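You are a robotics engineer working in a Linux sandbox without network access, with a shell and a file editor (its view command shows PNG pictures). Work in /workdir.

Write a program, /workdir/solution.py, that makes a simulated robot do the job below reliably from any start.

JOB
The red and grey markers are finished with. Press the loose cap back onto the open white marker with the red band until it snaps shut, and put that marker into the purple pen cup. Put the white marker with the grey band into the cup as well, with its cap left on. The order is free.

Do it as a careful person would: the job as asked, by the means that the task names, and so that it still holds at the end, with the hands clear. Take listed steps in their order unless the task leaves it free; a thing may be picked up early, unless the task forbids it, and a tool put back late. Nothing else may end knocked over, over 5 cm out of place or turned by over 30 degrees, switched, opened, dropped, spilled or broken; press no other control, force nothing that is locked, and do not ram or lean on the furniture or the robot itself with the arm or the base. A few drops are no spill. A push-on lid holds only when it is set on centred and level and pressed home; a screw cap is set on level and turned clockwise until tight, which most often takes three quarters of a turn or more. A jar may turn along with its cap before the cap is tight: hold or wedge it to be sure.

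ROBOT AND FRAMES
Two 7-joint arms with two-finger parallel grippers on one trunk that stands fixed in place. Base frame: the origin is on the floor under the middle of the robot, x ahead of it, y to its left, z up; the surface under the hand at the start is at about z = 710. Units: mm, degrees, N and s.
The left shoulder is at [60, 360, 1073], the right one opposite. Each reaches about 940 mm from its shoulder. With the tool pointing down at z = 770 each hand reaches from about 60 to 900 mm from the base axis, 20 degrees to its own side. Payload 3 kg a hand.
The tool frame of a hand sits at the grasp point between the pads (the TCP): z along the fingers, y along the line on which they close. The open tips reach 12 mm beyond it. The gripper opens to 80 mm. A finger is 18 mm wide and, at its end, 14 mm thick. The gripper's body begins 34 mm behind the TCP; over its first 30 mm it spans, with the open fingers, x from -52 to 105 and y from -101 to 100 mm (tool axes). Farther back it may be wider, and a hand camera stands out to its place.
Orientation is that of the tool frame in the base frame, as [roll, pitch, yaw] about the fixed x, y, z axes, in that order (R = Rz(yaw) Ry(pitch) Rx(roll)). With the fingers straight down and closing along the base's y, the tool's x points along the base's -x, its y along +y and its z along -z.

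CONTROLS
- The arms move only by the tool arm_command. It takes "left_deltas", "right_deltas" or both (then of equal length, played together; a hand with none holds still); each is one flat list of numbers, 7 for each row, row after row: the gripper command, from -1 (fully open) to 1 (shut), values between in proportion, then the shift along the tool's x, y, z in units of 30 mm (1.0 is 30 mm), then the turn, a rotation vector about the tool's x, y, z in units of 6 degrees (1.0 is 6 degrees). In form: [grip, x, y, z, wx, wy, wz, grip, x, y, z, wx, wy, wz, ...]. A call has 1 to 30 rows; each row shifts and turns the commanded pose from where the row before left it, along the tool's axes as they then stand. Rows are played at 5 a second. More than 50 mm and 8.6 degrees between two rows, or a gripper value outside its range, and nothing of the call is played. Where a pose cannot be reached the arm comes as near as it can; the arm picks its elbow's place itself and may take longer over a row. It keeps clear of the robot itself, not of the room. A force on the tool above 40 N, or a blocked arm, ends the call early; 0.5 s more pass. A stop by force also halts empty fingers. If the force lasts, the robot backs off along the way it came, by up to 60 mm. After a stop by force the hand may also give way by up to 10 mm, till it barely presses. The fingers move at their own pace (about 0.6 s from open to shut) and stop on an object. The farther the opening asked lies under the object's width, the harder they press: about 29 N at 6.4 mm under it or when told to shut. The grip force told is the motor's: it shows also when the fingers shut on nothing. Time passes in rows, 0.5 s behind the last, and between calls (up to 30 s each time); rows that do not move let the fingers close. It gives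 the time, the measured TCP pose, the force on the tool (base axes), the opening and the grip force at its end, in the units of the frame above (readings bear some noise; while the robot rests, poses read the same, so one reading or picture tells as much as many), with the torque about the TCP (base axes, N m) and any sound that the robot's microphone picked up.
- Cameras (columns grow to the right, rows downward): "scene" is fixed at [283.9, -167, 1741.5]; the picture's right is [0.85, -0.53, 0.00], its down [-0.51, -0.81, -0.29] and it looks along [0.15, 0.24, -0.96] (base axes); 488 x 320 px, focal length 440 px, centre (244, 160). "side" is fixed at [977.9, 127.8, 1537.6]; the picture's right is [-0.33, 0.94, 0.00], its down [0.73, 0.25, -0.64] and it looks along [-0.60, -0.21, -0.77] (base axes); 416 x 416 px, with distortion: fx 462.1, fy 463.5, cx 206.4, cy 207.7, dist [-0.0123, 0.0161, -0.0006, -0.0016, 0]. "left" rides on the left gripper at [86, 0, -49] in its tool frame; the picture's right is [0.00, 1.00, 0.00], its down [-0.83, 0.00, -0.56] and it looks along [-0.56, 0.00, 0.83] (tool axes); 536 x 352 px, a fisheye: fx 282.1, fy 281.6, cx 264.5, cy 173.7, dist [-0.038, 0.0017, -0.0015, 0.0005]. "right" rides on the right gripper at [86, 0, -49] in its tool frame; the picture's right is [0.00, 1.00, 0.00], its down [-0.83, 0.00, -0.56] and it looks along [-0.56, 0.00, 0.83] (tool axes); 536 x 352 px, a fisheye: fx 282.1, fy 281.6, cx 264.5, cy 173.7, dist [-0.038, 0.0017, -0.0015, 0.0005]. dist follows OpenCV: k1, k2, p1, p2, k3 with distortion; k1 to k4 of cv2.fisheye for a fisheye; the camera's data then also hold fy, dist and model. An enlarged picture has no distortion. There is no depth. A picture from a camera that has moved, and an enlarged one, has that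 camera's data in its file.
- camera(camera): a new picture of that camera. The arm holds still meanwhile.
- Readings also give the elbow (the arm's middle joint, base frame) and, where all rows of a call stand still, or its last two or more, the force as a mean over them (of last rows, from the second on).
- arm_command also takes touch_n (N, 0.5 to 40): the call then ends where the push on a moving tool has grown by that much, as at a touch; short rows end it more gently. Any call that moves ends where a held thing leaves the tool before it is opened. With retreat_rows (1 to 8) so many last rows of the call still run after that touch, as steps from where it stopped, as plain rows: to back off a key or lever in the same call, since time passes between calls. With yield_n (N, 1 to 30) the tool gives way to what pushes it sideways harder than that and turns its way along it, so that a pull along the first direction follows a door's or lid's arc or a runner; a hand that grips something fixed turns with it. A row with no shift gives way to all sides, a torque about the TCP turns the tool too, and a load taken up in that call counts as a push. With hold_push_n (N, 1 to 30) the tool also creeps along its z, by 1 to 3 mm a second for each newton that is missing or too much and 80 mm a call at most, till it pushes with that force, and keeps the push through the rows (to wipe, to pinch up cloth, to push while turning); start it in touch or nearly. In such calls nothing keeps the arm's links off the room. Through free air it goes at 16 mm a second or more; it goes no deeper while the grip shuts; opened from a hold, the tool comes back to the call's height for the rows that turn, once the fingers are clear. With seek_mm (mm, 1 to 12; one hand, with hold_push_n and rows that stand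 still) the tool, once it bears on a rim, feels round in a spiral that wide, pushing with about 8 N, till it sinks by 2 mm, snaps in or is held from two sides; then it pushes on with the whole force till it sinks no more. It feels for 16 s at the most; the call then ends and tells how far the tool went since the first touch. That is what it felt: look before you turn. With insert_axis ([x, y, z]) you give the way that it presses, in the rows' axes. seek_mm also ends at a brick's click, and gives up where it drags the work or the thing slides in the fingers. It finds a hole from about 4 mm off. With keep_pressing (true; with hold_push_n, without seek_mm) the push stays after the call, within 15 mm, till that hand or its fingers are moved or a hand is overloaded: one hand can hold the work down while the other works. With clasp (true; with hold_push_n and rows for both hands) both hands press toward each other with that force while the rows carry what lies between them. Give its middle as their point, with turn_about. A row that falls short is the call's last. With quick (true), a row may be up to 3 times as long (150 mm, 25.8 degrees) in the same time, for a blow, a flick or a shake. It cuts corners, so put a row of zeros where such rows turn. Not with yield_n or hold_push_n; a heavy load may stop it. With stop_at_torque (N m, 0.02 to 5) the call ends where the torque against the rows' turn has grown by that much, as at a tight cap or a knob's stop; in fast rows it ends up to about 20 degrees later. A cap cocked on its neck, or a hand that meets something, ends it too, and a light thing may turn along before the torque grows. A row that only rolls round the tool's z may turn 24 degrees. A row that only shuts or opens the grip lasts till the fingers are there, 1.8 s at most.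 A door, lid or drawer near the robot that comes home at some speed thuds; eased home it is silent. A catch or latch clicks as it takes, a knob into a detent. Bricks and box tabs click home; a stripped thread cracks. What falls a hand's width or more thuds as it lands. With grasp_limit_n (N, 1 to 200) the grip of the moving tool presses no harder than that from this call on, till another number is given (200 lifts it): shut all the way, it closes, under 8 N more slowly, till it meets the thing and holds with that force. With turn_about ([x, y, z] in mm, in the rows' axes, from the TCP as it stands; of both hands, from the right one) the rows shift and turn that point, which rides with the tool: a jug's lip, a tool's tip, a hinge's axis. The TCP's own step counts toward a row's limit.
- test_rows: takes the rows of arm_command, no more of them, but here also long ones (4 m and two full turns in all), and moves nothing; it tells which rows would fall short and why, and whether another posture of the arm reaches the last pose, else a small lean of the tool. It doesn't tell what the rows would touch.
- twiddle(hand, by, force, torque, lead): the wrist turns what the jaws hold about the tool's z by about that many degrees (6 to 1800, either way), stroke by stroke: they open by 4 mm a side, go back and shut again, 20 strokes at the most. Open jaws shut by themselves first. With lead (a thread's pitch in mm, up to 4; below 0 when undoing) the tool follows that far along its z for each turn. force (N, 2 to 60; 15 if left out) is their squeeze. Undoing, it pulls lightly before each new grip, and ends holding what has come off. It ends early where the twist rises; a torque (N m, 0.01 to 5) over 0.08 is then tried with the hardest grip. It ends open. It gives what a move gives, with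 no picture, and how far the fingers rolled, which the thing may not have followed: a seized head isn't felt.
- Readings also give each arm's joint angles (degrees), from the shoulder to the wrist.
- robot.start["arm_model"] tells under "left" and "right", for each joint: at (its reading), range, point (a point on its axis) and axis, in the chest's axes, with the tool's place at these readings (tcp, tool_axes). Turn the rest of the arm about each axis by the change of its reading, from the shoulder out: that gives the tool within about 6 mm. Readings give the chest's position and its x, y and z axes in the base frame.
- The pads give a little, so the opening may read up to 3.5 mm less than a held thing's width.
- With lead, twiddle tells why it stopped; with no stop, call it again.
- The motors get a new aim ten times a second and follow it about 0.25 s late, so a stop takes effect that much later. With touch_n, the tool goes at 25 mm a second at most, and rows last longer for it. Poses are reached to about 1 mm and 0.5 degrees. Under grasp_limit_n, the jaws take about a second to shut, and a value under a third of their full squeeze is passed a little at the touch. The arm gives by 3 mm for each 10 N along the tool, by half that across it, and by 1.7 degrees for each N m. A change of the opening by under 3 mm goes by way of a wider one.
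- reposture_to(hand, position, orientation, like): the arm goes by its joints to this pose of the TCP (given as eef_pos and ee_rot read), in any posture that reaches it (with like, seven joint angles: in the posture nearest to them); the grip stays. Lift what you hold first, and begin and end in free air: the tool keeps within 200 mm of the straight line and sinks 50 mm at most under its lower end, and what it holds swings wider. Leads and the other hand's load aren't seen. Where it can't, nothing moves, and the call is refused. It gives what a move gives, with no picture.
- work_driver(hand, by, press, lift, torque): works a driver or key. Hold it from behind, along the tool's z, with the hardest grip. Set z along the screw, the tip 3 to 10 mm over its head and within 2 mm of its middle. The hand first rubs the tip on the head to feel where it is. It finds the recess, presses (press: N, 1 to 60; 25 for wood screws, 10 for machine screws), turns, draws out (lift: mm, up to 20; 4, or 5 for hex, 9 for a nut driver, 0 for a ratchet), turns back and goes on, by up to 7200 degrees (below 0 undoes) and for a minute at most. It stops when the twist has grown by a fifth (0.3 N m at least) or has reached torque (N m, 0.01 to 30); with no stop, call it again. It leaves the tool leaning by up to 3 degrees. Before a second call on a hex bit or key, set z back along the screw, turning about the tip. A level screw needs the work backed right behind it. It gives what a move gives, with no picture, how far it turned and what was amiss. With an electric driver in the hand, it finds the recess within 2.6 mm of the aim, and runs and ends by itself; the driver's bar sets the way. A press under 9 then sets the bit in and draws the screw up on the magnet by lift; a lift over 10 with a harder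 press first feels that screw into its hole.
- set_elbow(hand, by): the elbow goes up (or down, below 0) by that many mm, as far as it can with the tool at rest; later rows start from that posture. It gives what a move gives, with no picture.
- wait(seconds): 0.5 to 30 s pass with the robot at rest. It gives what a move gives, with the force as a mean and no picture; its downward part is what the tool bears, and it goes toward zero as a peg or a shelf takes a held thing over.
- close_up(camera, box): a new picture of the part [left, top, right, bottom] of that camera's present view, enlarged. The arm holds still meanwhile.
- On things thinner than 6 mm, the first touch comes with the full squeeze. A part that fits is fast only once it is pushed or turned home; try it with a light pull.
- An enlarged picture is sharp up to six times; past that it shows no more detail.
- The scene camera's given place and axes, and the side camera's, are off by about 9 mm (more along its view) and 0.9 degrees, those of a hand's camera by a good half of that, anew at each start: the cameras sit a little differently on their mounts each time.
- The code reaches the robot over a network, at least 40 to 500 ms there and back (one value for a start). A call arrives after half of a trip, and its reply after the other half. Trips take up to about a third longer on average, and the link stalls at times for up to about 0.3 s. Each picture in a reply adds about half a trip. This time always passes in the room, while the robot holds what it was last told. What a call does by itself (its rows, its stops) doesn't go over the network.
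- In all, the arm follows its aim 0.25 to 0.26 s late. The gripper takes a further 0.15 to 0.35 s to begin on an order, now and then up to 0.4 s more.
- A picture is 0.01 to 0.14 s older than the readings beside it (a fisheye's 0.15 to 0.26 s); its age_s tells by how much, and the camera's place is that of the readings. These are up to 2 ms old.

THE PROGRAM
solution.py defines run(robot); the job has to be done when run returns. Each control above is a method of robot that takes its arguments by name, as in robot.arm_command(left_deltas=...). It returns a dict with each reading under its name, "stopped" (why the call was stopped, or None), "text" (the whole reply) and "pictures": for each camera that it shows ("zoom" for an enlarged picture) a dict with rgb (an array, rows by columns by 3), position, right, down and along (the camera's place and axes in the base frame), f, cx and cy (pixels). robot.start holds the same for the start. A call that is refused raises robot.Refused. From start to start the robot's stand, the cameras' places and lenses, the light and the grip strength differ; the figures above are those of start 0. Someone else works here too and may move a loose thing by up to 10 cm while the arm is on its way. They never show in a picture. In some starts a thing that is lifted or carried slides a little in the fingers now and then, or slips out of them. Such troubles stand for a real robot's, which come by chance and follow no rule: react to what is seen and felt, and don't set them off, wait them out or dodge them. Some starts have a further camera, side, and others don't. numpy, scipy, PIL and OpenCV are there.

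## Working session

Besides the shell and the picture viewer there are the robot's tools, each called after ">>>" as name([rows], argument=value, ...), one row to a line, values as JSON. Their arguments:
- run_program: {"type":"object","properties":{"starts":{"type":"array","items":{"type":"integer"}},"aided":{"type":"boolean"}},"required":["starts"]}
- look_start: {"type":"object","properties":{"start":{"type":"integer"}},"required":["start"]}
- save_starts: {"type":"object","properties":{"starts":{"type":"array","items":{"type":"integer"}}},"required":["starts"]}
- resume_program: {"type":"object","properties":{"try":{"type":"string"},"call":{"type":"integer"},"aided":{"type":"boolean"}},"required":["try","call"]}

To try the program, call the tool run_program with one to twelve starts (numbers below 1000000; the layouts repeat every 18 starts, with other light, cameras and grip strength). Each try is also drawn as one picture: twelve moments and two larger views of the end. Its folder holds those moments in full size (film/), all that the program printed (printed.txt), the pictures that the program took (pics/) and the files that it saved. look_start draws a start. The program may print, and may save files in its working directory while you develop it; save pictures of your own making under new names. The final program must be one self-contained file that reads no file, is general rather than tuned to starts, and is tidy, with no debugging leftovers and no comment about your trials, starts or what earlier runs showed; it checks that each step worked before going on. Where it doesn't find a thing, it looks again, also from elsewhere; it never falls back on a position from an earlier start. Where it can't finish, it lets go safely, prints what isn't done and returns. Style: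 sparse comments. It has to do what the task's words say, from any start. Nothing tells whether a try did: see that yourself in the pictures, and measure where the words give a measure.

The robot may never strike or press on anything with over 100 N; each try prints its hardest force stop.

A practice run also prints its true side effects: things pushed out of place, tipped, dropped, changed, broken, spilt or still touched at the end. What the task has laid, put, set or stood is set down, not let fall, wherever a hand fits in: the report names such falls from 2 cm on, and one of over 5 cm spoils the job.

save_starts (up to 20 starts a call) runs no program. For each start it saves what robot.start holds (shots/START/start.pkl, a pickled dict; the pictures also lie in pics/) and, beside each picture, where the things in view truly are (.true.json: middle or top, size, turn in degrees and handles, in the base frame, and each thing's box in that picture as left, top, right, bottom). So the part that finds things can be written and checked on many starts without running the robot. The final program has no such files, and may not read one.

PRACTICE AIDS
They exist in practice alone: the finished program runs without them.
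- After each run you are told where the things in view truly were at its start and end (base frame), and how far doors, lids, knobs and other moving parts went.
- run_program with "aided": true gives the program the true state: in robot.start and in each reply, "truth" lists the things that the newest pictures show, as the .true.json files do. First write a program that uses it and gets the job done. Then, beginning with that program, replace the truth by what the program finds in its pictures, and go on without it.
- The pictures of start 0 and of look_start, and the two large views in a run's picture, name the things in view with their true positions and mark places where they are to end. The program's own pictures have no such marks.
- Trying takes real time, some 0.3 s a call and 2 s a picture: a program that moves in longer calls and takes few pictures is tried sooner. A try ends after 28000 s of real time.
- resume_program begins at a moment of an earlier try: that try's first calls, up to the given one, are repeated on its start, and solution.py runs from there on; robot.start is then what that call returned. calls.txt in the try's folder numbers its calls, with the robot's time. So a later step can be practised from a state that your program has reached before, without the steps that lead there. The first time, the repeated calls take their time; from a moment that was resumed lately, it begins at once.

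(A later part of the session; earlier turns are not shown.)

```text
   TRUE in red marker [418.0, 75.0, 775.0] -49.0 24 L [  3.9 -15.5 129.9] R [133.4 374.5 175.9]
   TRUE in pen cup [432.0, 61.0, 759.0] -90.0 0 L [ -9.8 -28.4 147.1] R [119.3 360.5 191.9]
   TRUE in grey marker [422.0, 89.0, 778.0] 100.0 3 L [ -0.3  -1.7 126. ] R [129.4 388.5 172.9]
   TRUE in grey marker cap [420.0, 92.0, 832.0] 100.0 3 L [ 0.7 -2.4 71.9] R [131.4 391.5 118.9]
   TRUE in red marker cap [396.0, 74.0, 824.0] -49.0 24 L [ 24.9 -19.8  80.7] R [155.4 373.4 126.9]

start 6: the program ran to its end; ended at 136 s after 73 calls; force stops 0; side effects: none; picture: runs/007_start6/film.png
truly, at the start (base frame, mm): red marker middle [681.0, -81.0, 716.0], turned -127.0 degrees; pen cup middle [432.0, 161.0, 759.0], turned -90.0 degrees; grey marker middle [330.0, 16.0, 716.0], turned -92.0 degrees; lilac marker cap middle [465.0, 181.0, 820.0], turned -154.0 degrees; mint green marker cap middle [451.0, 173.0, 823.0], turned -139.0 degrees; pine green marker cap middle [463.0, 140.0, 826.0], turned 106.0 degrees; salmon marker cap middle [451.0, 130.0, 829.0], turned 79.0 degrees; yellow marker cap middle [438.0, 122.0, 825.0], turned 84.0 degrees; light blue marker cap middle [397.0, 167.0, 831.0], turned 27.0 degrees; turquoise marker cap middle [423.0, 124.0, 825.0], turned 101.0 degrees; pine green marker middle [456.0, 159.0, 775.0], turned 106.0 degrees; orchid pink marker cap middle [403.0, 137.0, 819.0], turned 62.0 degrees; salmon marker middle [455.0, 144.0, 777.0], turned 79.0 degrees; lilac marker middle [443.0, 168.0, 772.0], turned -154.0 degrees; yellow marker middle [442.0, 143.0, 775.0], turned 84.0 degrees; mint green marker middle [435.0, 157.0, 774.0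], turned -139.0 degrees
truly, at the end (base frame, mm): red marker middle [422.0, 178.0, 773.0], turned -99.0 degrees; pen cup middle [431.0, 163.0, 759.0], turned -92.0 degrees; grey marker middle [423.0, 193.0, 781.0], turned 90.0 degrees; grey marker cap middle [422.0, 197.0, 836.0], turned 90.0 degrees; red marker cap middle [399.0, 174.0, 822.0], turned -99.0 degrees; mint green marker cap middle [449.0, 173.0, 824.0], turned -142.0 degrees; light blue marker cap middle [394.0, 158.0, 829.0], turned 27.0 degrees; lilac marker cap middle [465.0, 180.0, 821.0], turned -163.0 degrees; orchid pink marker cap middle [398.0, 144.0, 821.0], turned 58.0 degrees; pine green marker cap middle [460.0, 140.0, 828.0], turned 93.0 degrees; salmon marker cap middle [447.0, 130.0, 829.0], turned 78.0 degrees; turquoise marker cap middle [419.0, 126.0, 825.0], turned 102.0 degrees; yellow marker cap middle [434.0, 124.0, 825.0], turned 83.0 degrees; light blue marker middle [405.0, 169.0, 777.0], turned 27.0 degrees; orchid pink marker middle [415.0, 162.0, 773.0], turned 58.0 degrees; lilac marker middle [443.0, 168.0, 773.0], turned -163.0 degrees
620.0, -82.0, 869.0] 90.0 45 L [ 0.7 -0.1  7.2] R [-55.2   0.2   6.8]
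grip right 39.9 0.1 [0.8, -0.1, 0.3] 110.0
move right [ 620.  -181.9  892. ] err [ 0.9  0.  -0.4] 0.49 [-128.9, -32.5, 132.2, 118.1, 80.3, 69.3, -135.2] w 39.9 0.1 F [-0.4, 1.2, 0.5] t 111.7
move right [ 550. -300.  950.] err [0.6 0.4 0. ] 0.5 [-86.0, -35.1, 91.1, 134.2, 44.9, 54.5, -24.9] w 39.9 0.0 F [-0.1, 0.3, 0.2] t 115.6
move left [ 600.  100. 1000.] err [-0.2  0.3  1.2] 0.42 [21.8, 12.7, 4.0, 112.7, -0.6, 54.5, 26.2] w 11.3 38.0 F [0.9, -0.2, -0.5] t 118.0
move left [418.2 206.4 989.2] err [-0.7  0.1  0.6] 0.12 [20.1, -22.4, 2.3, 155.8, 6.1, 44.0, 17.9] w 11.3 37.8 F [-0.4, 0.7, -0.2] t 120.5
snap left above [('red marker', [422.0, 178.0, 773.0], 26), ('red marker cap', [398.0, 176.0, 822.0], 26)]
   TRUE above red marker [422.0, 178.0, 773.0] -97.0 26 L [ 1.000e-01 -1.290e+01  2.183e+02] R [126.2 478.6 176.3]
   TRUE above pen cup [432.0, 161.0, 759.0] -90.0 0 L [ -9.6 -28.9 233.7] R [116.4 461.5 190.4]
   TRUE above grey marker [418.0, 203.0, 928.0] 90.0 4 L [ 0.8  0.9 61.9] R [129.2 503.6  21.3]
   TRUE above grey marker cap [417.0, 206.0, 982.0] 90.0 4 L [0.7 0.1 7.8] R [129.9 506.6 -32.7]
   TRUE above red marker cap [398.0, 176.0, 822.0] -97.0 26 L [ 23.1 -18.4 169.1] R [149.9 476.8 127.2]
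STOP stopped in row 9 (left hand): the force on the tool changed by as much as was asked; the commanded pose now lies on the row's line, as far along as the tool got
move left [420.5 198.3 879.5] err [-0.6  1.7 44.4] 0.12 [20.7, -12.2, 2.9, 158.3, 7.5, 31.4, 17.3] w 11.3 38.3 F [-0.5, -0.6, 0.1] t 124.4
move left [421.3 195.6 843.6] err [ 0.9  1.8 -0.1] 0.09 [21.4, 3.1, 3.5, 158.3, 11.7, 16.0, 13.8] w 11.3 38.1 F [0.0, -1.3, 0.2] t 131.1
grip left 21.4 0.1 [0.0, 0.6, 0.8] 132.4
move left [420.  200.  903.4] err [ 1.3  0.9 -0.1] 0.09 [20.5, -8.6, 3.1, 158.7, 8.6, 27.3, 16.1] w 21.4 0.1 F [-0.4, 0.3, -0.1] t 135.2
snap left in [('red marker', [422.0, 178.0, 773.0], 26), ('red marker cap', [399.0, 174.0, 822.0], 26)]
   TRUE in red marker [422.0, 178.0, 773.0] -99.0 26 L [  2.1 -13.1 131.6] R [126.2 478.7 176.3]
   TRUE in pen cup [431.0, 163.0, 759.0] -92.0 0 L [ -6.6 -27.  146.9] R [117.4 463.6 190.4]
   TRUE in grey marker [423.0, 193.0, 781.0] 90.0 4 L [  0.9   1.3 122.6] R [125.  493.7 168.3]
   TRUE in grey marker cap [422.0, 197.0, 836.0] 90.0 4 L [ 0.7  1.2 67.4] R [125.7 497.7 113.3]
   TRUE in red marker cap [399.0, 174.0, 822.0] -99.0 26 L [ 24.  -20.7  82.6] R [149.  474.8 127.2]

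start 7: the program ran to its end; ended at 123 s after 72 calls; force stops 1, the hardest at 40 N; side effects: none; picture: runs/007_start7/film.png
truly, at the start (base frame, mm): red marker middle [681.0, -131.0, 716.0], turned -127.0 degrees; pen cup middle [432.0, 111.0, 759.0], turned -90.0 degrees; grey marker middle [330.0, -34.0, 716.0], turned -92.0 degrees; lilac marker cap middle [465.0, 131.0, 820.0], turned -154.0 degrees; mint green marker cap middle [451.0, 123.0, 823.0], turned -139.0 degrees; pine green marker cap middle [463.0, 90.0, 826.0], turned 106.0 degrees; salmon marker cap middle [451.0, 80.0, 829.0], turned 79.0 degrees; light blue marker cap middle [397.0, 117.0, 831.0], turned 27.0 degrees; yellow marker cap middle [438.0, 72.0, 825.0], turned 84.0 degrees; turquoise marker cap middle [423.0, 74.0, 825.0], turned 101.0 degrees; orchid pink marker cap middle [403.0, 87.0, 819.0], turned 62.0 degrees; pine green marker middle [456.0, 109.0, 775.0], turned 106.0 degrees; salmon marker middle [455.0, 94.0, 777.0], turned 79.0 degrees; lilac marker middle [443.0, 118.0, 772.0], turned -154.0 degrees; light blue marker middle [407.0, 123.0, 777.0], turned 27.0 degrees; yellow marker middle [442.0, 93.0, 775.0], turned 84.0 degrees
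truly, at the end (base frame, mm): red marker middle [421.0, 130.0, 773.0], turned -130.0 degrees; pen cup middle [432.0, 111.0, 759.0], turned -90.0 degrees; grey marker middle [429.0, 134.0, 787.0], turned 104.0 degrees; grey marker cap middle [407.0, 139.0, 836.0], turned 104.0 degrees; light blue marker cap middle [396.0, 114.0, 831.0], turned 27.0 degrees; red marker cap middle [397.0, 128.0, 822.0], turned -129.0 degrees; mint green marker cap middle [450.0, 124.0, 823.0], turned -139.0 degrees; lilac marker cap middle [465.0, 131.0, 820.0], turned -153.0 degrees; pine green marker cap middle [459.0, 91.0, 829.0], turned 84.0 degrees; salmon marker cap middle [450.0, 79.0, 829.0], turned 77.0 degrees; turquoise marker cap middle [422.0, 74.0, 825.0], turned 101.0 degrees; orchid pink marker cap middle [403.0, 87.0, 819.0], turned 59.0 degrees; yellow marker cap middle [437.0, 72.0, 825.0], turned 84.0 degrees; light blue marker middle [406.0, 121.0, 777.0], turned 27.0 degrees; orchid pink marker middle [416.0, 110.0, 772.0], turned 59.0 degrees; lilac marker middle [443.0, 118.0, 772.0], turned -153.0 degrees
7 -0.4] 0.21 [-132.3, -32.6, 130.1, 118.7, 78.2, 72.8, -138.1] w 40.3 0.0 F [1.0, -0.3, 1.1] t 105.4
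move right [ 550. -300.  950.] err [ 0.1  0.6 -0.5] 0.24 [-86.1, -36.8, 90.9, 133.9, 46.4, 55.7, -25.8] w 40.3 0.0 F [0.6, -0.6, 0.7] t 109.1
move left [ 600.   50. 1000.] err [0.  0.6 0.3] 0.45 [29.4, 16.5, 0.4, 107.4, 0.3, 55.9, 29.3] w 11.5 35.0 F [-0.7, 0.7, 0.0] t 111.5
move left [418.2 156.4 989.2] err [0.  0.5 0.3] 0.29 [28.2, -18.3, 0.5, 152.3, 5.0, 42.9, 24.9] w 11.5 34.7 F [-0.3, 0.0, -0.2] t 113.8
snap left above [('red marker', [422.0, 130.0, 773.0], 27), ('red marker cap', [398.0, 129.0, 822.0], 27)]
   TRUE above red marker [422.0, 130.0, 773.0] -127.0 27 L [  1.1 -10.2 218. ] R [126.7 429.8 176.4]
   TRUE above pen cup [432.0, 111.0, 759.0] -90.0 0 L [ -8.6 -28.  233.6] R [116.8 410.8 190.4]
   TRUE above grey marker [420.0, 152.0, 924.0] 90.0 5 L [-0.3  0.1 65.7] R [128.4 451.9  25.4]
   TRUE above grey marker cap [418.0, 156.0, 978.0] 90.0 5 L [ 0.5 -0.  11.5] R [130.3 455.9 -28.6]
   TRUE above red marker cap [398.0, 129.0, 822.0] -127.0 27 L [ 23.9 -15.  168.7] R [150.6 428.9 127.3]
STOP stopped in row 9 (left hand): the force on the tool changed by as much as was asked; the commanded pose now lies on the row's line, as far along as the tool got
move left [420.5 148.3 879.5] err [-0.9  4.  48.3] 0.29 [28.6, -9.4, 1.0, 154.7, 6.4, 31.6, 24.0] w 11.5 35.5 F [0.1, -0.3, 2.2] t 118.2
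STOP stopped in row 3 (left hand): the force on the tool changed by as much as was asked; the commanded pose now lies on the row's line, as far along as the tool got
move left [421.3 145.6 843.6] err [-1.6  6.7 84.2] 0.29 [28.5, -9.4, 1.0, 154.7, 6.4, 31.6, 24.0] w 11.5 34.7 F [-0.2, 0.3, 1.0] t 119.3
grip left 22.6 0.1 [1.0, 0.3, -0.3] 120.4
move left [418.4 156.7 987.6] err [-0.2  0.6  0.3] 0.1 [27.6, -18.2, 1.0, 152.4, 5.2, 42.6, 24.7] w 22.6 0.0 F [-0.3, 0.1, -0.3] t 123.2
snap left in [('red marker', [421.0, 130.0, 773.0], 26), ('red marker cap', [397.0, 128.0, 822.0], 26)]
   TRUE in red marker [421.0, 130.0, 773.0] -130.0 26 L [  2.  -11.1 216.4] R [127.7 429.9 176.5]
   TRUE in pen cup [432.0, 111.0, 759.0] -90.0 0 L [ -8.7 -29.  232. ] R [116.8 410.9 190.5]
   TRUE in grey marker [429.0, 134.0, 787.0] 104.0 25 L [ -6.3  -8.1 202.3] R [119.7 433.9 162.5]
   TRUE in grey marker cap [407.0, 139.0, 836.0] 104.0 25 L [ 14.6  -6.9 152.6] R [141.6 439.  113.5]
   TRUE in red marker cap [397.0, 128.0, 822.0] -129.0 26 L [ 24.9 -16.9 167.1] R [151.6 428.  127.4]

start 8: the program ran to its end; ended at 129 s after 72 calls; force stops 0; side effects: none; picture: runs/007_start8/film.png
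truly, at the start (base frame, mm): red marker middle [681.0, -181.0, 716.0], turned -127.0 degrees; pen cup middle [432.0, 61.0, 759.0], turned -90.0 degrees; grey marker middle [330.0, -84.0, 716.0], turned -92.0 degrees; lilac marker cap middle [465.0, 81.0, 820.0], turned -154.0 degrees; mint green marker cap middle [451.0, 73.0, 823.0], turned -139.0 degrees; pine green marker cap middle [463.0, 40.0, 826.0], turned 106.0 degrees; salmon marker cap middle [451.0, 30.0, 829.0], turned 79.0 degrees; light blue marker cap middle [396.0, 67.0, 831.0], turned 27.0 degrees; yellow marker cap middle [438.0, 22.0, 825.0], turned 84.0 degrees; turquoise marker cap middle [423.0, 24.0, 825.0], turned 101.0 degrees; orchid pink marker cap middle [403.0, 37.0, 819.0], turned 62.0 degrees; striped drawing middle [402.0, -277.0, 711.0]; pine green marker middle [456.0, 59.0, 775.0], turned 106.0 degrees; lilac marker middle [443.0, 68.0, 772.0], turned -154.0 degrees; salmon marker middle [455.0, 44.0, 777.0], turned 79.0 degrees; light blue marker middle [407.0, 73.0, 777.0], turned 27.0 degrees
truly, at the end (base frame, mm): red marker middle [443.0, 89.0, 778.0], turned -113.0 degrees; pen cup middle [432.0, 61.0, 759.0], turned -90.0 degrees; grey marker middle [423.0, 98.0, 862.0], turned 90.0 degrees; grey marker cap middle [422.0, 101.0, 917.0], turned 90.0 degrees; red marker cap middle [445.0, 93.0, 832.0], turned -113.0 degrees; light blue marker cap middle [397.0, 67.0, 831.0], turned 30.0 degrees; mint green marker cap middle [453.0, 72.0, 823.0], turned -138.0 degrees; lilac marker cap middle [465.0, 81.0, 820.0], turned -153.0 degrees; salmon marker cap middle [451.0, 30.0, 829.0], turned 81.0 degrees; pine green marker cap middle [463.0, 40.0, 826.0], turned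 106.0 degrees; turquoise marker cap middle [423.0, 24.0, 825.0], turned 101.0 degrees; orchid pink marker cap middle [403.0, 36.0, 819.0], turned 63.0 degrees; yellow marker cap middle [438.0, 22.0, 825.0], turned 89.0 degrees; light blue marker middle [406.0, 72.0, 777.0], turned 30.0 degrees; lilac marker middle [443.0, 68.0, 772.0], turned -153.0 degrees; orchid pink marker middle [417.0, 60.0, 772.0], turned 63.0 degrees
92.7] err [-0.8  2.2 -0.1] 0.3 [-75.2, 73.8, 76.2, 122.1, -37.3, 45.7, -72.3] w 39.9 0.0 F [0.4, 0.3, 1.0] t 111.0
move right [ 550. -300.  950.] err [ 0.6  0.6 -0.2] 0.14 [-78.1, 13.1, 85.0, 136.5, -18.9, 43.9, 20.6] w 39.9 0.0 F [0.6, 0.7, -1.1] t 114.8
move left [ 600.    0. 1000.] err [ 0.1 -0.4  0. ] 0.44 [34.6, 21.4, -1.0, 100.0, 0.4, 59.0, 33.4] w 11.6 23.3 F [0.0, -1.1, -0.1] t 117.4
move left [418.2 106.4 989.2] err [ 0.3 -1.2  0.6] 0.38 [34.2, -13.3, 0.6, 147.3, 4.0, 43.0, 31.8] w 11.6 22.7 F [-1.0, -1.1, -0.5] t 119.8
snap left above [('red marker', [443.0, 89.0, 778.0], 4), ('red marker cap', [445.0, 93.0, 832.0], 4)]
   TRUE above red marker [443.0, 89.0, 778.0] -113.0 4 L [-20.8  -1.7 212.8] R [106.3 388.  172.5]
   TRUE above pen cup [432.0, 61.0, 759.0] -90.0 0 L [ -9.5 -28.4 233.5] R [117.5 360.  191.4]
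   TRUE above grey marker [420.0, 101.0, 927.0] 90.0 4 L [-0.4  0.1 63. ] R [129.  400.3  23.5]
   TRUE above grey marker cap [419.0, 105.0, 982.0] 90.0 4 L [-0.4  0.3  7.8] R [129.9 404.4 -31.5]
   TRUE above red marker cap [445.0, 93.0, 832.0] -113.0 4 L [-23.7  -1.4 158.7] R [104.2 392.1 118.5]
STOP stopped in row 8 (left hand): the force on the tool changed by as much as was asked; the commanded pose now lies on the row's line, as far along as the tool got
move left [420.5  98.3 879.5] err [-0.2  4.2 55.2] 0.47 [34.1, -6.0, 1.0, 149.4, 4.8, 33.6, 31.1] w 11.6 23.0 F [-0.1, -0.4, 1.1] t 123.3
STOP stopped in row 2 (left hand): the force on the tool changed by as much as was asked; the commanded pose now lies on the row's line, as far along as the tool got
move left [421.3  95.6 843.6] err [-1.2  6.7 90.4] 0.47 [34.1, -5.9, 1.0, 149.4, 4.9, 33.6, 31.1] w 11.6 23.0 F [-0.4, -0.4, -0.1] t 124.4
grip left 21.7 0.0 [-0.1, -0.3, 0.2] 125.9
move left [418.8 106.7 993.8] err [-0.   0.2 -1.2] 0.0 [33.4, -13.7, 1.1, 147.2, 4.2, 43.6, 31.5] w 21.7 0.0 F [-0.3, -0.1, 0.1] t 128.7
snap left in [('red marker', [443.0, 89.0, 778.0], 4), ('red marker cap', [445.0, 93.0, 832.0], 4)]
   TRUE in red marker [443.0, 89.0, 778.0] -113.0 4 L [-20.5  -3.6 215.7] R [106.4 388.  172.4]
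   TRUE in pen cup [432.0, 61.0, 759.0] -90.0 0 L [ -9.1 -30.3 236.3] R [117.6 360.  191.3]
   TRUE in grey marker [423.0, 98.0, 862.0] 90.0 4 L [ -1.9  -0.2 131. ] R [126.3 397.2  88.4]
   TRUE in grey marker cap [422.0, 101.0, 917.0] 90.0 4 L [-1.9 -0.9 75.9] R [127.2 400.3  33.4]
   TRUE in red marker cap [445.0, 93.0, 832.0] -113.0 4 L [-23.4  -3.2 161.6] R [104.3 392.1 118.4]

start 9: the program ran to its end; ended at 147 s after 73 calls; force stops 0; side effects: none; picture: runs/007_start9/film.png
truly, at the start (base frame, mm): red marker middle [681.0, -131.0, 716.0], turned -127.0 degrees; pen cup middle [432.0, 111.0, 759.0], turned -90.0 degrees; grey marker middle [330.0, -34.0, 716.0], turned -92.0 degrees; lilac marker cap middle [465.0, 131.0, 820.0], turned -154.0 degrees; mint green marker cap middle [451.0, 123.0, 823.0], turned -139.0 degrees; pine green marker cap middle [463.0, 90.0, 826.0], turned 106.0 degrees; salmon marker cap middle [451.0, 80.0, 829.0], turned 79.0 degrees; yellow marker cap middle [438.0, 72.0, 825.0], turned 84.0 degrees; light blue marker cap middle [397.0, 117.0, 831.0], turned 27.0 degrees; turquoise marker cap middle [423.0, 74.0, 825.0], turned 101.0 degrees; orchid pink marker cap middle [403.0, 87.0, 819.0], turned 62.0 degrees; pine green marker middle [456.0, 109.0, 775.0], turned 106.0 degrees; salmon marker middle [455.0, 94.0, 777.0], turned 79.0 degrees; lilac marker middle [443.0, 118.0, 772.0], turned -154.0 degrees; yellow marker middle [442.0, 93.0, 775.0], turned 84.0 degrees; mint green marker middle [435.0, 107.0, 774.0], turned -139.0 degrees
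truly, at the end (base frame, mm): red marker middle [440.0, 140.0, 778.0], turned -98.0 degrees; pen cup middle [432.0, 111.0, 759.0], turned -90.0 degrees; grey marker middle [420.0, 146.0, 862.0], turned 90.0 degrees; grey marker cap middle [418.0, 148.0, 917.0], turned 90.0 degrees; red marker cap middle [438.0, 145.0, 832.0], turned -98.0 degrees; light blue marker cap middle [397.0, 117.0, 831.0], turned 30.0 degrees; mint green marker cap middle [454.0, 122.0, 822.0], turned -139.0 degrees; lilac marker cap middle [465.0, 131.0, 820.0], turned -153.0 degrees; salmon marker cap middle [451.0, 80.0, 829.0], turned 84.0 degrees; pine green marker cap middle [463.0, 90.0, 827.0], turned 105.0 degrees; turquoise marker cap middle [423.0, 73.0, 825.0], turned 100.0 degrees; yellow marker cap middle [438.0, 72.0, 826.0], turned 88.0 degrees; orchid pink marker cap middle [403.0, 86.0, 818.0], turned 65.0 degrees; light blue marker middle [406.0, 122.0, 777.0], turned 30.0 degrees; lilac marker middle [443.0, 118.0, 772.0], turned -153.0 degrees; orchid pink marker middle [417.0, 110.0, 772.0], turned 65.0 degrees
truly, parts that move: table drawer slides from 0 (shut) to 300 (open) mm: 0 at the start, 0 to 0 on the way, 0 at the end
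rr [ 2.6 -2.9  1. ] 0.86 [-131.9, -32.8, 129.5, 118.5, 78.0, 72.5, -137.2] w 39.8 0.1 F [0.3, 0.7, -0.1] t 127.8
move right [ 550. -300.  950.] err [ 2.7 -0.9  1.9] 0.71 [-86.5, -37.4, 90.9, 133.3, 45.9, 56.2, -25.2] w 39.8 0.1 F [-0.2, 0.8, 0.5] t 131.8
move left [ 600.   50. 1000.] err [-1.5  0.2 -1.3] 0.25 [27.9, 16.6, 2.2, 107.5, -0.6, 55.9, 30.5] w 11.4 38.1 F [0.5, -0.4, -1.1] t 134.4
move left [418.2 156.4 989.2] err [-1.2  0.8 -0.9] 0.17 [26.9, -18.4, 2.0, 152.6, 5.5, 42.7, 25.0] w 11.4 38.4 F [1.1, -0.3, -0.9] t 137.1
snap left above [('red marker', [440.0, 140.0, 778.0], 6), ('red marker cap', [438.0, 145.0, 832.0], 6)]
   TRUE above red marker [440.0, 140.0, 778.0] -98.0 6 L [-18.2  -1.4 211.5] R [112.8 442.7 168.4]
   TRUE above pen cup [432.0, 111.0, 759.0] -90.0 0 L [ -9.6 -28.9 232.4] R [120.8 413.9 187.8]
   TRUE above grey marker [418.0, 153.0, 925.0] 90.0 4 L [ 0.5  0.6 63.4] R [134.8 453.9  21.3]
   TRUE above grey marker cap [417.0, 157.0, 980.0] 90.0 4 L [0.2 0.4 8.3] R [135.8 457.2 -33.8]
   TRUE above red marker cap [438.0, 145.0, 832.0] -98.0 6 L [-17.4  -0.5 157.2] R [114.8 447.  114.3]
STOP stopped in row 8 (left hand): the force on the tool changed by as much as was asked; the commanded pose now lies on the row's line, as far along as the tool got
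move left [420.5 148.3 879.5] err [-2.   4.8 55.8] 0.25 [27.1, -10.8, 2.5, 154.7, 6.5, 33.0, 24.4] w 11.4 37.5 F [-0.5, 0.1, 0.8] t 140.9
STOP stopped in row 2 (left hand): the force on the tool changed by as much as was asked; the commanded pose now lies on the row's line, as far along as the tool got
move left [421.3 145.6 843.6] err [-2.7  7.5 91.4] 0.25 [27.1, -10.7, 2.5, 154.7, 6.6, 32.9, 24.3] w 11.4 37.9 F [0.9, -0.1, -1.2] t 142.2
grip left 21.5 0.0 [-0.3, 0.7, -0.4] 143.7
move left [417.3 157.5 994.8] err [ 0.1 -0.  -0.4] 0.0 [26.3, -19.1, 2.4, 152.2, 5.7, 43.8, 24.8] w 21.5 0.0 F [0.9, 0.2, 0.0] t 146.7
snap left in [('red marker', [440.0, 140.0, 778.0], 6), ('red marker cap', [438.0, 145.0, 832.0], 6)]
   TRUE in red marker [440.0, 140.0, 778.0] -98.0 6 L [-17.6  -1.3 217.6] R [112.7 442.9 168.4]
   TRUE in pen cup [432.0, 111.0, 759.0] -90.0 0 L [ -9.  -28.8 238.5] R [120.7 414.1 187.8]
   TRUE in grey marker [420.0, 146.0, 862.0] 90.0 3 L [  0.5  -1.6 132.9] R [132.7 447.9  84.3]
   TRUE in grey marker cap [418.0, 148.0, 917.0] 90.0 3 L [ 1.2 -3.7 77.9] R [134.7 449.2  29.3]
   TRUE in red marker cap [438.0, 145.0, 832.0] -98.0 6 L [-16.8  -0.4 163.3] R [114.7 447.2 114.3]

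start 10: the program ran to its end; ended at 142 s after 72 calls; force stops 0; side effects: none; picture: runs/007_start10/film.png
truly, at the start (base frame, mm): red marker middle [681.0, -181.0, 716.0], turned -127.0 degrees; pen cup middle [432.0, 61.0, 759.0], turned -90.0 degrees; grey marker middle [330.0, -84.0, 716.0], turned -92.0 degrees; lilac marker cap middle [465.0, 81.0, 820.0], turned -154.0 degrees; pine green marker cap middle [463.0, 40.0, 826.0], turned 106.0 degrees; mint green marker cap middle [451.0, 73.0, 823.0], turned -139.0 degrees; salmon marker cap middle [451.0, 30.0, 829.0], turned 79.0 degrees; yellow marker cap middle [438.0, 22.0, 825.0], turned 84.0 degrees; turquoise marker cap middle [423.0, 24.0, 825.0], turned 101.0 degrees; light blue marker cap middle [396.0, 67.0, 831.0], turned 27.0 degrees; orchid pink marker cap middle [403.0, 37.0, 819.0], turned 62.0 degrees; pine green marker middle [456.0, 59.0, 775.0], turned 106.0 degrees; salmon marker middle [455.0, 44.0, 777.0], turned 79.0 degrees; striped drawing middle [402.0, -277.0, 711.0]; lilac marker middle [443.0, 68.0, 772.0], turned -154.0 degrees; yellow marker middle [442.0, 43.0, 775.0], turned 84.0 degrees
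truly, at the end (base frame, mm): red marker middle [441.0, 90.0, 778.0], turned -90.0 degrees; pen cup middle [432.0, 61.0, 759.0], turned -90.0 degrees; grey marker middle [355.0, 124.0, 715.0], turned 54.0 degrees; red marker cap middle [441.0, 95.0, 832.0], turned -90.0 degrees; light blue marker cap middle [397.0, 66.0, 831.0], turned 36.0 degrees; mint green marker cap middle [452.0, 73.0, 823.0], turned -138.0 degrees; lilac marker cap middle [465.0, 81.0, 820.0], turned -153.0 degrees; salmon marker cap middle [451.0, 30.0, 829.0], turned 79.0 degrees; pine green marker cap middle [463.0, 40.0, 826.0], turned 107.0 degrees; turquoise marker cap middle [423.0, 24.0, 825.0], turned 100.0 degrees; orchid pink marker cap middle [404.0, 36.0, 819.0], turned 68.0 degrees; yellow marker cap middle [438.0, 22.0, 825.0], turned 85.0 degrees; light blue marker middle [406.0, 72.0, 778.0], turned 36.0 degrees; orchid pink marker middle [416.0, 60.0, 772.0], turned 68.0 degrees; lilac marker middle [443.0, 68.0, 772.0], turned -153.0 degrees; mint green marker middle [435.0, 56.0, 774.0], turned -138.0 degrees
8]
grip right 39.9 0.1 [-1.5, -0.9, 0.3] 120.9
move right [ 620. -282.  892.] err [ 1.1 -2.4  0. ] 0.7 [-75.7, 74.9, 76.6, 121.8, -39.1, 46.3, -70.8] w 39.9 0.1 F [-0.4, 0.5, -0.7] t 122.8
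move right [ 550. -300.  950.] err [ 1.7 -0.8 -0.3] 0.5 [-77.5, 13.8, 84.5, 136.2, -20.3, 44.4, 22.0] w 39.9 0.1 F [-1.0, 1.2, 0.7] t 126.8
move left [ 600.    0. 1000.] err [-2.6  1.6  2.3] 0.45 [36.0, 20.4, -2.7, 101.3, 1.3, 58.3, 33.3] w 11.8 24.4 F [-0.2, -0.2, 0.7] t 129.3
move left [418.2 106.4 989.2] err [-1.3  0.9  0. ] 0.46 [35.9, -13.9, -1.2, 148.2, 3.5, 42.2, 32.6] w 11.8 23.4 F [-0.4, 0.7, -0.8] t 131.9
snap left above [('red marker', [441.0, 90.0, 778.0], 5), ('red marker cap', [441.0, 95.0, 832.0], 5)]
   TRUE above red marker [441.0, 90.0, 778.0] -90.0 5 L [-18.8  -2.  212.4] R [112.6 391.1 169.7]
   TRUE above pen cup [432.0, 61.0, 759.0] -90.0 0 L [ -9.1 -29.4 233.3] R [121.5 362.2 188.8]
   TRUE above grey marker [418.0, 103.0, 926.0] 89.0 4 L [ 0.5  0.3 63.4] R [135.7 403.2  21.6]
   TRUE above grey marker cap [418.0, 107.0, 980.0] 89.0 4 L [-0.9  0.4  9.2] R [135.7 406.9 -32.4]
   TRUE above red marker cap [441.0, 95.0, 832.0] -90.0 5 L [-20.1  -0.9 158.2] R [112.7 395.8 115.6]
STOP stopped in row 8 (left hand): the force on the tool changed by as much as was asked; the commanded pose now lies on the row's line, as far along as the tool got
move left [420.5  98.3 879.5] err [-2.6  5.9 55.7] 0.44 [35.9, -6.6, -0.8, 150.2, 4.6, 33.1, 31.8] w 11.8 24.2 F [0.0, -0.6, 0.7] t 135.6
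STOP stopped in row 2 (left hand): the force on the tool changed by as much as was asked; the commanded pose now lies on the row's line, as far along as the tool got
move left [421.3  95.6 843.6] err [-3.6  8.5 91.6] 0.44 [35.9, -6.7, -0.7, 150.2, 4.6, 33.0, 31.8] w 11.8 23.7 F [-0.1, 0.5, 1.2] t 136.8
grip left 21.7 0.1 [1.0, -0.5, -0.3] 138.3
TEXT ['heard: thud, thud']
move left [416.4 108.5 995. ] err [-0.3 -1.4  0.2] 0.0 [35.1, -14.6, -0.4, 147.8, 3.6, 43.3, 32.6] w 21.7 0.0 F [0.0, -0.9, 0.5] t 141.4
snap left in [('red marker', [441.0, 90.0, 778.0], 5), ('red marker cap', [441.0, 95.0, 832.0], 5)]
   TRUE in red marker [441.0, 90.0, 778.0] -90.0 5 L [-19.8  -1.7 218.4] R [112.6 391.1 169.8]
   TRUE in pen cup [432.0, 61.0, 759.0] -90.0 0 L [-10.1 -29.2 239.2] R [121.5 362.2 188.9]
   TRUE in grey marker [355.0, 124.0, 715.0] 54.0 90 L [ 67.3  37.3 276.8] R [198.8 425.  232.6]
   TRUE in red marker cap [441.0, 95.0, 832.0] -90.0 5 L [-21.1  -0.6 164.2] R [112.7 395.8 115.7]

start 11: the program ran to its end; ended at 184 s after 81 calls; force stops 4, the hardest at 43 N; side effects: pen cup was pushed out of place; picture: runs/007_start11/film.png
truly, at the start (base frame, mm): red marker middle [681.0, -131.0, 716.0], turned -127.0 degrees; pen cup middle [432.0, 111.0, 759.0], turned -90.0 degrees; grey marker middle [330.0, -34.0, 716.0], turned -92.0 degrees; lilac marker cap middle [465.0, 131.0, 820.0], turned -154.0 degrees; mint green marker cap middle [451.0, 123.0, 823.0], turned -139.0 degrees; pine green marker cap middle [463.0, 90.0, 826.0], turned 106.0 degrees; light blue marker cap middle [397.0, 117.0, 831.0], turned 27.0 degrees; salmon marker cap middle [451.0, 80.0, 829.0], turned 79.0 degrees; yellow marker cap middle [438.0,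 72.0, 825.0], turned 84.0 degrees; turquoise marker cap middle [423.0, 74.0, 825.0], turned 101.0 degrees; orchid pink marker cap middle [403.0, 87.0, 819.0], turned 62.0 degrees; pine green marker middle [456.0, 109.0, 775.0], turned 106.0 degrees; lilac marker middle [443.0, 118.0, 772.0], turned -154.0 degrees; light blue marker middle [407.0, 123.0, 777.0], turned 27.0 degrees; salmon marker middle [455.0, 94.0, 777.0], turned 79.0 degrees; mint green marker middle [435.0, 107.0, 774.0], turned -139.0 degrees
truly, at the end (base frame, mm): red marker middle [738.0, -98.0, 716.0], turned -161.0 degrees; pen cup middle [426.0, 179.0, 759.0], turned -39.0 degrees; grey marker middle [330.0, -34.0, 716.0], turned -92.0 degrees; lilac marker cap middle [405.0, 212.0, 827.0], turned -4.0 degrees; mint green marker cap middle [395.0, 198.0, 816.0], turned -91.0 degrees; pine green marker cap middle [463.0, 180.0, 822.0], turned 139.0 degrees; salmon marker cap middle [460.0, 163.0, 827.0], turned 162.0 degrees; light blue marker cap middle [407.0, 147.0, 829.0], turned 79.0 degrees; yellow marker cap middle [454.0, 152.0, 822.0], turned 135.0 degrees; turquoise marker cap middle [443.0, 145.0, 826.0], turned 149.0 degrees; orchid pink marker cap middle [422.0, 141.0, 819.0], turned 87.0 degrees; lilac marker middle [415.0, 197.0, 776.0], turned -4.0 degrees; pine green marker middle [441.0, 192.0, 773.0], turned 139.0 degrees; salmon marker middle [452.0, 180.0, 776.0], turned 162.0 degrees; yellow marker middle [443.0, 174.0, 774.0], turned 135.0 degrees; mint green marker middle [419.0, 180.0, 771.0], turned -91.0 degrees
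truly, parts that move: table drawer slides from 0 (shut) to 300 (open) mm: 0 at the start, 0 to 0 on the way, 0 at the end
grees)']
move left [ 756.1 -113.3  828.4] err [ 3.4 27.2 24. ] 0.76 [9.1, 90.9, 63.0, 26.1, -12.5, 70.0, 10.0] w 34.9 0.0 F [0.0, 0.5, -1.0] t 155.7
grip left 0.0 27.3 [0.6, 0.3, 0.4] 157.2
snap left near [('red marker', [738.0, -98.0, 716.0], 90), ('red marker cap', [620.0, -21.0, 725.0], 0)]
   TRUE near red marker [738.0, -98.0, 716.0] -161.0 90 L [ 0.2 97.3 98.9] R [-181.7    9.6  171.6]
   TRUE near pen cup [426.0, 179.0, 759.0] -39.0 0 L [360.  237.7 -64.7] R [-342.3  377.1  294.3]
   TRUE near grey marker [330.0, -34.0, 716.0] -92.0 90 L [409.1 134.3 143.4] R [-134.8  419.6  186.7]
   TRUE near red marker cap [620.0, -21.0, 725.0] -90.0 0 L [130.2 138.3  62.3] R [-217.2  141.8  206.1]
grip right 40.0 0.1 [0.2, -0.6, -0.1] 158.8
move right [ 689.4 -394.7  794.8] err [-0.1  0.1  0.2] 0.35 [41.1, 78.8, -72.5, 99.4, 106.4, 102.0, -132.0] w 40.0 0.1 F [0.0, 0.7, 0.5] t 160.7
move right [ 550. -300.  950.] err [-0.6 -0.2  0.4] 0.45 [90.2, 80.3, -98.6, 130.8, 77.5, 89.9, -41.3] w 40.0 0.1 F [0.1, 0.0, -0.3] t 164.2
move left [ 600.   50. 1000.] err [ 6.1 50.6 42.6] 0.57 [-30.1, 20.6, 61.1, 108.3, -20.3, 62.3, 38.8] w 0.0 27.0 F [0.6, -0.5, -0.3] t 167.2
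move left [412.2 224.4 989.2] err [ 6.4 50.6 39.4] 0.92 [-29.1, -39.2, 40.0, 154.4, 33.2, 59.6, -13.4] w 0.0 27.1 F [-0.4, 0.2, -0.6] t 169.9
snap left above [('red marker', [738.0, -98.0, 716.0], 90)]
   TRUE above red marker [738.0, -98.0, 716.0] -161.0 90 L [-307.7 -347.   351.8] R [-187.2  200.5  236.8]
   TRUE above pen cup [426.0, 179.0, 759.0] -39.0 0 L [  2.5 -75.  276.3] R [124.  478.3 193. ]
   TRUE above grey marker [330.0, -34.0, 716.0] -92.0 90 L [ 100.  -284.4  331.9] R [220.7 265.3 234.3]
move left [414.5 216.3 879.5] err [ 8.2 50.  39.7] 0.83 [-32.6, -21.6, 51.4, 160.1, 36.2, 36.0, -12.8] w 0.0 27.6 F [1.0, 0.2, -0.3] t 175.5
move left [415.3 213.6 843.6] err [ 8.8 49.3 39.9] 0.83 [-36.5, -12.3, 56.1, 160.8, 32.2, 26.3, -9.8] w 0.0 27.7 F [-0.1, 0.2, 0.5] t 179.2
grip left 21.9 0.0 [-0.3, 0.0, 0.3] 180.7
move left [414.  218.  903.4] err [ 7.3 50.2 40.1] 0.83 [-31.1, -27.0, 48.7, 159.4, 36.7, 42.1, -13.6] w 21.9 0.0 F [0.6, 0.5, -0.5] t 183.6
snap left in [('red marker', [738.0, -98.0, 716.0], 90)]
   TRUE in red marker [738.0, -98.0, 716.0] -161.0 90 L [-308.6 -346.8  265.8] R [-187.2  200.5  236.8]
   TRUE in pen cup [426.0, 179.0, 759.0] -39.0 0 L [  1.7 -74.8 190.9] R [124.  478.3 193. ]
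   TRUE in grey marker [330.0, -34.0, 716.0] -92.0 90 L [  99.2 -284.1  246.7] R [220.7 265.3 234.3]

start 12: the program ran to its end; ended at 166 s after 79 calls; force stops 4, the hardest at 54 N; side effects: pen cup was pushed out of place; picture: runs/007_start12/film.png
truly, at the start (base frame, mm): red marker middle [681.0, -181.0, 716.0], turned -127.0 degrees; pen cup middle [432.0, 61.0, 759.0], turned -90.0 degrees; grey marker middle [330.0, -84.0, 716.0], turned -92.0 degrees; lilac marker cap middle [465.0, 81.0, 820.0], turned -154.0 degrees; mint green marker cap middle [451.0, 73.0, 823.0], turned -139.0 degrees; striped drawing middle [402.0, -277.0, 711.0]; pine green marker cap middle [463.0, 40.0, 826.0], turned 106.0 degrees; salmon marker cap middle [451.0, 30.0, 829.0], turned 79.0 degrees; light blue marker cap middle [396.0, 67.0, 831.0], turned 27.0 degrees; yellow marker cap middle [438.0, 22.0, 825.0], turned 84.0 degrees; turquoise marker cap middle [423.0, 24.0, 825.0], turned 101.0 degrees; orchid pink marker cap middle [403.0, 37.0, 819.0], turned 62.0 degrees; pine green marker middle [456.0, 59.0, 775.0], turned 106.0 degrees; grey marker cap middle [331.0, -139.0, 716.0], turned -92.0 degrees; salmon marker middle [455.0, 44.0, 777.0], turned 79.0 degrees; mauve marker cap middle [463.0, -105.0, 716.0], turned 148.0 degrees
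truly, at the end (base frame, mm): red marker middle [633.0, -459.0, 716.0], turned 68.0 degrees; pen cup middle [439.0, 76.0, 759.0], turned -54.0 degrees; grey marker middle [330.0, -84.0, 716.0], turned -92.0 degrees; mint green marker cap middle [431.0, 79.0, 828.0], turned -44.0 degrees; lilac marker cap middle [430.0, 112.0, 815.0], turned -77.0 degrees; light blue marker cap middle [413.0, 51.0, 829.0], turned 70.0 degrees; pine green marker cap middle [477.0, 76.0, 824.0], turned 144.0 degrees; salmon marker cap middle [472.0, 60.0, 829.0], turned 118.0 degrees; yellow marker cap middle [465.0, 47.0, 823.0], turned 123.0 degrees; turquoise marker cap middle [452.0, 41.0, 824.0], turned 131.0 degrees; orchid pink marker cap middle [428.0, 40.0, 819.0], turned 66.0 degrees; pine green marker middle [459.0, 89.0, 774.0], turned 144.0 degrees; light blue marker middle [413.0, 66.0, 777.0], turned 70.0 degrees; mint green marker middle [443.0, 68.0, 776.0], turned -44.0 degrees; lilac marker middle [435.0, 82.0, 770.0], turned -77.0 degrees; orchid pink marker middle [425.0, 67.0, 772.0], turned 66.0 degrees
.0 degrees)']
move left [ 726.1 -153.7  843.7] err [-3.1  1.7  0.9] 0.45 [14.9, 90.3, 58.0, 27.0, -6.7, 65.8, 11.9] w 35.1 0.0 F [-0.3, 0.3, 0.3] t 140.5
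grip left 0.0 25.2 [0.4, 0.2, -0.3] 141.9
snap left near [('red marker', [636.0, -461.0, 722.0], 97), ('red marker cap', [620.0, -71.0, 725.0], 0)]
   TRUE near red marker [636.0, -461.0, 722.0] -28.0 97 L [   4.4 -102.2  328. ] R [ 56.4   2.2 -21.8]
   TRUE near pen cup [439.0, 76.0, 759.0] -54.0 0 L [306.6 209.3 -46.3] R [-317.6  322.7  271.4]
   TRUE near grey marker [330.0, -84.0, 716.0] -92.0 90 L [374.  140.2 126.9] R [-144.8  385.9  197.5]
   TRUE near red marker cap [620.0, -71.0, 725.0] -90.0 0 L [ 97.2 143.2  39. ] R [-231.9  109.7  218.4]
grip right 40.1 0.1 [-0.2, 0.5, 0.7] 143.2
move right [ 648.5 -456.   801.7] err [ 0.1  0.9 -0.5] 0.13 [38.1, 77.8, -74.1, 104.4, 102.4, 105.0, -138.2] w 40.1 0.0 F [-0.2, -0.1, -0.8] t 145.0
move right [ 550. -300.  950.] err [ 0.6 -0.1  1.8] 0.35 [89.6, 81.2, -99.0, 130.1, 77.6, 91.4, -41.1] w 40.1 0.1 F [0.4, -0.2, -0.5] t 148.4
move left [ 600.    0. 1000.] err [-3.6  5.6  0.6] 0.33 [0.0, 24.5, 38.0, 101.9, -17.4, 59.3, 44.3] w 0.0 25.2 F [-0.2, 0.9, -0.5] t 151.0
move left [425.2 121.4 989.2] err [-2.1  4.6 -1.7] 0.29 [-7.5, -18.8, 40.1, 148.4, 21.4, 44.6, 16.1] w 0.0 25.0 F [-0.1, 0.3, -0.2] t 153.4
snap left above [('red marker', [633.0, -459.0, 716.0], 90)]
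   TRUE above red marker [633.0, -459.0, 716.0] 68.0 90 L [-204.2 -562.3  319.6] R [ -83.8 -160.2  234.4]
   TRUE above pen cup [439.0, 76.0, 759.0] -54.0 0 L [-10.4 -32.7 231.9] R [111.3 374.7 194.9]
   TRUE above grey marker [330.0, -84.0, 716.0] -92.0 90 L [  99.3 -189.4  284.2] R [219.9 214.3 237.4]
move left [427.5 113.3 879.5] err [-2.5  7.1 -0.7] 0.43 [-11.7, 2.2, 44.3, 151.9, 3.3, 23.0, 29.3] w 0.0 24.4 F [-0.4, 0.1, 0.3] t 158.7
move left [428.3 110.6 843.6] err [-2.2  5.9  0.2] 0.43 [-7.7, 10.4, 37.9, 151.0, -11.1, 17.7, 39.8] w 0.0 25.3 F [1.0, 0.7, 0.1] t 162.2
grip left 22.3 0.1 [-0.4, 0.3, -0.6] 163.4
move left [427.  115.  903.4] err [-2.9  5.5  0.7] 0.43 [-10.6, -3.7, 44.5, 151.6, 11.4, 27.8, 23.7] w 22.3 0.1 F [0.9, 0.2, -0.1] t 166.2
snap left in [('red marker', [633.0, -459.0, 716.0], 90)]
   TRUE in red marker [633.0, -459.0, 716.0] 68.0 90 L [-205.9 -562.6  236.4] R [ -83.9 -160.1  234.5]
   TRUE in pen cup [439.0, 76.0, 759.0] -54.0 0 L [-11.3 -33.4 148.4] R [111.2 374.8 195. ]
   TRUE in grey marker [330.0, -84.0, 716.0] -92.0 90 L [  98.3 -190.3  200.4] R [219.8 214.4 237.5]
```

```bash
cd /workdir; for n in 3 11 12; do echo "== $n"; grep -E "TRUE.*red|STOP|TEXT|^grip" runs/007_start$n/printed.txt | sed 's/ L \[.*R \[/ R [/' | head -14 | cut -c1-190; done; echo; grep -h "heard" runs/007_start*/printed.txt | sort | uniq -c; for n in 1 2 4 5 6 7 8 9 10; do echo -n "$n: "; grep -E "TRUE (grasped|lifted|turned) (red|grey) marker \[" runs/007_start$n/printed.txt | awk '{print $2,$3}' | tr '\n' ' ' >/dev/null;  grep -E "TRUE (grasped|lifted|turned) (red|grey) marker \[" runs/007_start$n/printed.txt | sed 's/.*R \[/[/' | awk 'length<19' | tr -s ' ' | tr '\n' ' '; echo; grep -h "STOP.*40 N" runs/007_start$n/printed.txt | cut -c1-100; done
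```

```text
== 3
grip right 34.9 0.0 [-0.1, -0.4, 0.1] 1.8
grip left 35.1 0.0 [0.1, -0.7, -0.2] 3.3
   TRUE high red marker [681.0, -81.0, 716.0] -127.0 90 R [-5.000e-01  1.000e-01  1.595e+02]
   TRUE high red marker cap [620.0, 29.0, 725.0] -90.0 0 R [ 24.6 123.3 150.7]
   TRUE low red marker [618.0, -8.0, 716.0] 108.0 90 R [37.1 88.8 50.6]
   TRUE low red marker cap [620.0, 29.0, 725.0] -90.0 0 R [ 24.1 123.5  41.6]
STOP stopped in row 1 (right hand): the force on the tool passed its limit at 40 N (the readings are from after the stop); the commanded pose is now the measured one
grip right 11.1 0.1 [-0.2, -0.3, 4.3] 20.0
   TRUE grasped red marker [626.0, -9.0, 716.0] 98.0 90 R [-2.5  8.5 18.3]
   TRUE grasped red marker cap [620.0, 29.0, 725.0] -90.0 0 R [31.9 -8.9  9.3]
   TRUE lifted red marker [626.0, -9.0, 716.0] -166.0 90 R [ 1.3  7.  99.6]
   TRUE lifted red marker cap [620.0, 29.0, 725.0] -90.0 0 R [ 35.7 -10.4  90.8]
TEXT ['right hand out of reach, approached as far as the arm can: row 4 (row 4: joint 7 at its end (1 is at the shoulder); short by 5.0 mm and 6.0 degrees)']
   TRUE turned red marker [626.0, -9.0, 716.0] -166.0 90 R [ 20.  10. 101.]
== 11
grip right 35.3 0.2 [0.6, -0.2, -0.4] 1.7
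grip left 35.2 0.1 [-0.7, 0.3, -0.2] 3.4
   TRUE high red marker [681.0, -131.0, 716.0] -127.0 90 R [  0.6  -1.2 159.2]
   TRUE high red marker cap [620.0, -21.0, 725.0] -90.0 0 R [ 26.6 121.8 150.4]
   TRUE low red marker [730.0, -101.0, 716.0] 111.0 90 R [-55.3  14.   50.7]
   TRUE low red marker cap [620.0, -21.0, 725.0] -90.0 0 R [ 26.3 122.9  41.8]
STOP stopped in row 1 (right hand): the force on the tool passed its limit at 40 N (the readings are from after the stop); the commanded pose is now the measured one
grip right 0.0 24.8 [-1.0, -1.3, 3.0] 18.4
   TRUE grasped red marker [743.0, -104.0, 716.0] -94.0 90 R [-1.5 10.7 18.3]
   TRUE grasped red marker cap [620.0, -21.0, 725.0] -90.0 0 R [  47.3 -129.3    8.5]
   TRUE lifted red marker [743.0, -104.0, 716.0] -161.0 90 R [ 0.3 12.6 98.8]
   TRUE lifted red marker cap [620.0, -21.0, 725.0] -90.0 0 R [  49.1 -127.5   89.1]
TEXT ['right hand out of reach, approached as far as the arm can: row 5 (row 5: joint 7 at its end (1 is at the shoulder); short by 5.0 mm and 6.0 degrees)']
   TRUE turned red marker [743.0, -104.0, 716.0] -161.0 90 R [35.  35.3 97.8]
== 12
grip right 35.2 0.0 [-0.8, 0.5, -0.4] 1.2
grip left 34.6 0.1 [0.1, 0.5, 0.0] 2.6
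   TRUE high red marker [681.0, -181.0, 716.0] -127.0 90 R [  0.8  -1.5 161.5]
   TRUE high red marker cap [620.0, -71.0, 725.0] -90.0 0 R [ 26.8 121.6 152.3]
   TRUE low red marker [736.0, -143.0, 716.0] 110.0 90 R [-63.5  20.7  48.6]
   TRUE low red marker cap [620.0, -71.0, 725.0] -90.0 0 R [ 26.4 123.5  39.4]
STOP stopped in row 1 (right hand): the force on the tool passed its limit at 40 N (the readings are from after the stop); the commanded pose is now the measured one
grip right 12.6 4.1 [0.7, 0.7, 2.3] 16.4
   TRUE grasped red marker [751.0, -137.0, 716.0] -73.0 90 R [ 8.7 11.1 18.8]
   TRUE grasped red marker cap [620.0, -71.0, 725.0] -90.0 0 R [  37.  -132.9   11.3]
   TRUE lifted red marker [751.0, -137.0, 716.0] -163.0 90 R [11.2 14.5 97.9]
   TRUE lifted red marker cap [620.0, -71.0, 725.0] -90.0 0 R [  39.5 -129.5   90.4]
TEXT ['right hand out of reach, approached as far as the arm can: row 6 (row 6: joint 7 at its end (1 is at the shoulder); short by 6.0 mm and 7.0 degrees)']
   TRUE turned red marker [751.0, -137.0, 716.0] -163.0 90 R [52.4 30.7 94.5]

      9 TEXT ['heard: snap']
      2 TEXT ['heard: thud, thud']
1: [-0.1 0.2 8. ] [-0.5 0.1 7.8] [0.1 0.4 7.2] [0.9 0.3 6.4] [ 0.6 -0.5 6.3] 
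2: [ 0.5 -0.3 7.5] [0.6 0.3 7.5] [ 0.5 -0.2 7.6] [0.6 0.1 8. ] [ 0.8 -0.2 8.1] 
4: [-0.4 -0.6 8.1] [-0.7 0.1 7.6] [-0.5 -0.3 8. ] [ 0.5 -0.3 8.4] [ 0.8 -0. 7.9] 
5: [-1.2 -0. 8.3] [ 0.1 -0.4 8.5] [-0.8 -0.5 8.3] [1. 0.5 6.4] [ 1.2 -0.6 6. ] 
STOP stopped in row 9 (right hand): the force on the tool passed its limit at 40 N (the readings are
6: [0.2 0.3 7.4] [ 0.5 -0.2 7.2] [ 0.6 -0.1 8. ] [0. 0.1 7.6] [ 0.5 -0.2 7.8] 
7: [-0. 0.1 8.5] [0.3 0.5 8.5] [0.2 0.2 7. ] [1.3 0.6 7.6] [ 2.5 -0.2 14.5] 
STOP stopped in row 1 (right hand): the force on the tool passed its limit at 40 N (the readings are
8: [-0. -0.2 8.6] [0.5 0.2 8.4] [0.4 0. 9.1] [-0.1 -0.1 8.7] [ 0.1 -0.6 8.3] 
9: [ 0. -0.3 7.6] [0.2 0.3 7.6] [0.5 0.2 7.8] [ 1.2 -0.3 7.6] [ 1.6 -0.2 7.4] 
10: [ 0.2 -0.3 8. ] [0.6 0.4 8.4] [ 0.6 -0.2 7.3] [-0. -0. 7.7] [-0.3 0.5 7.6] 
```

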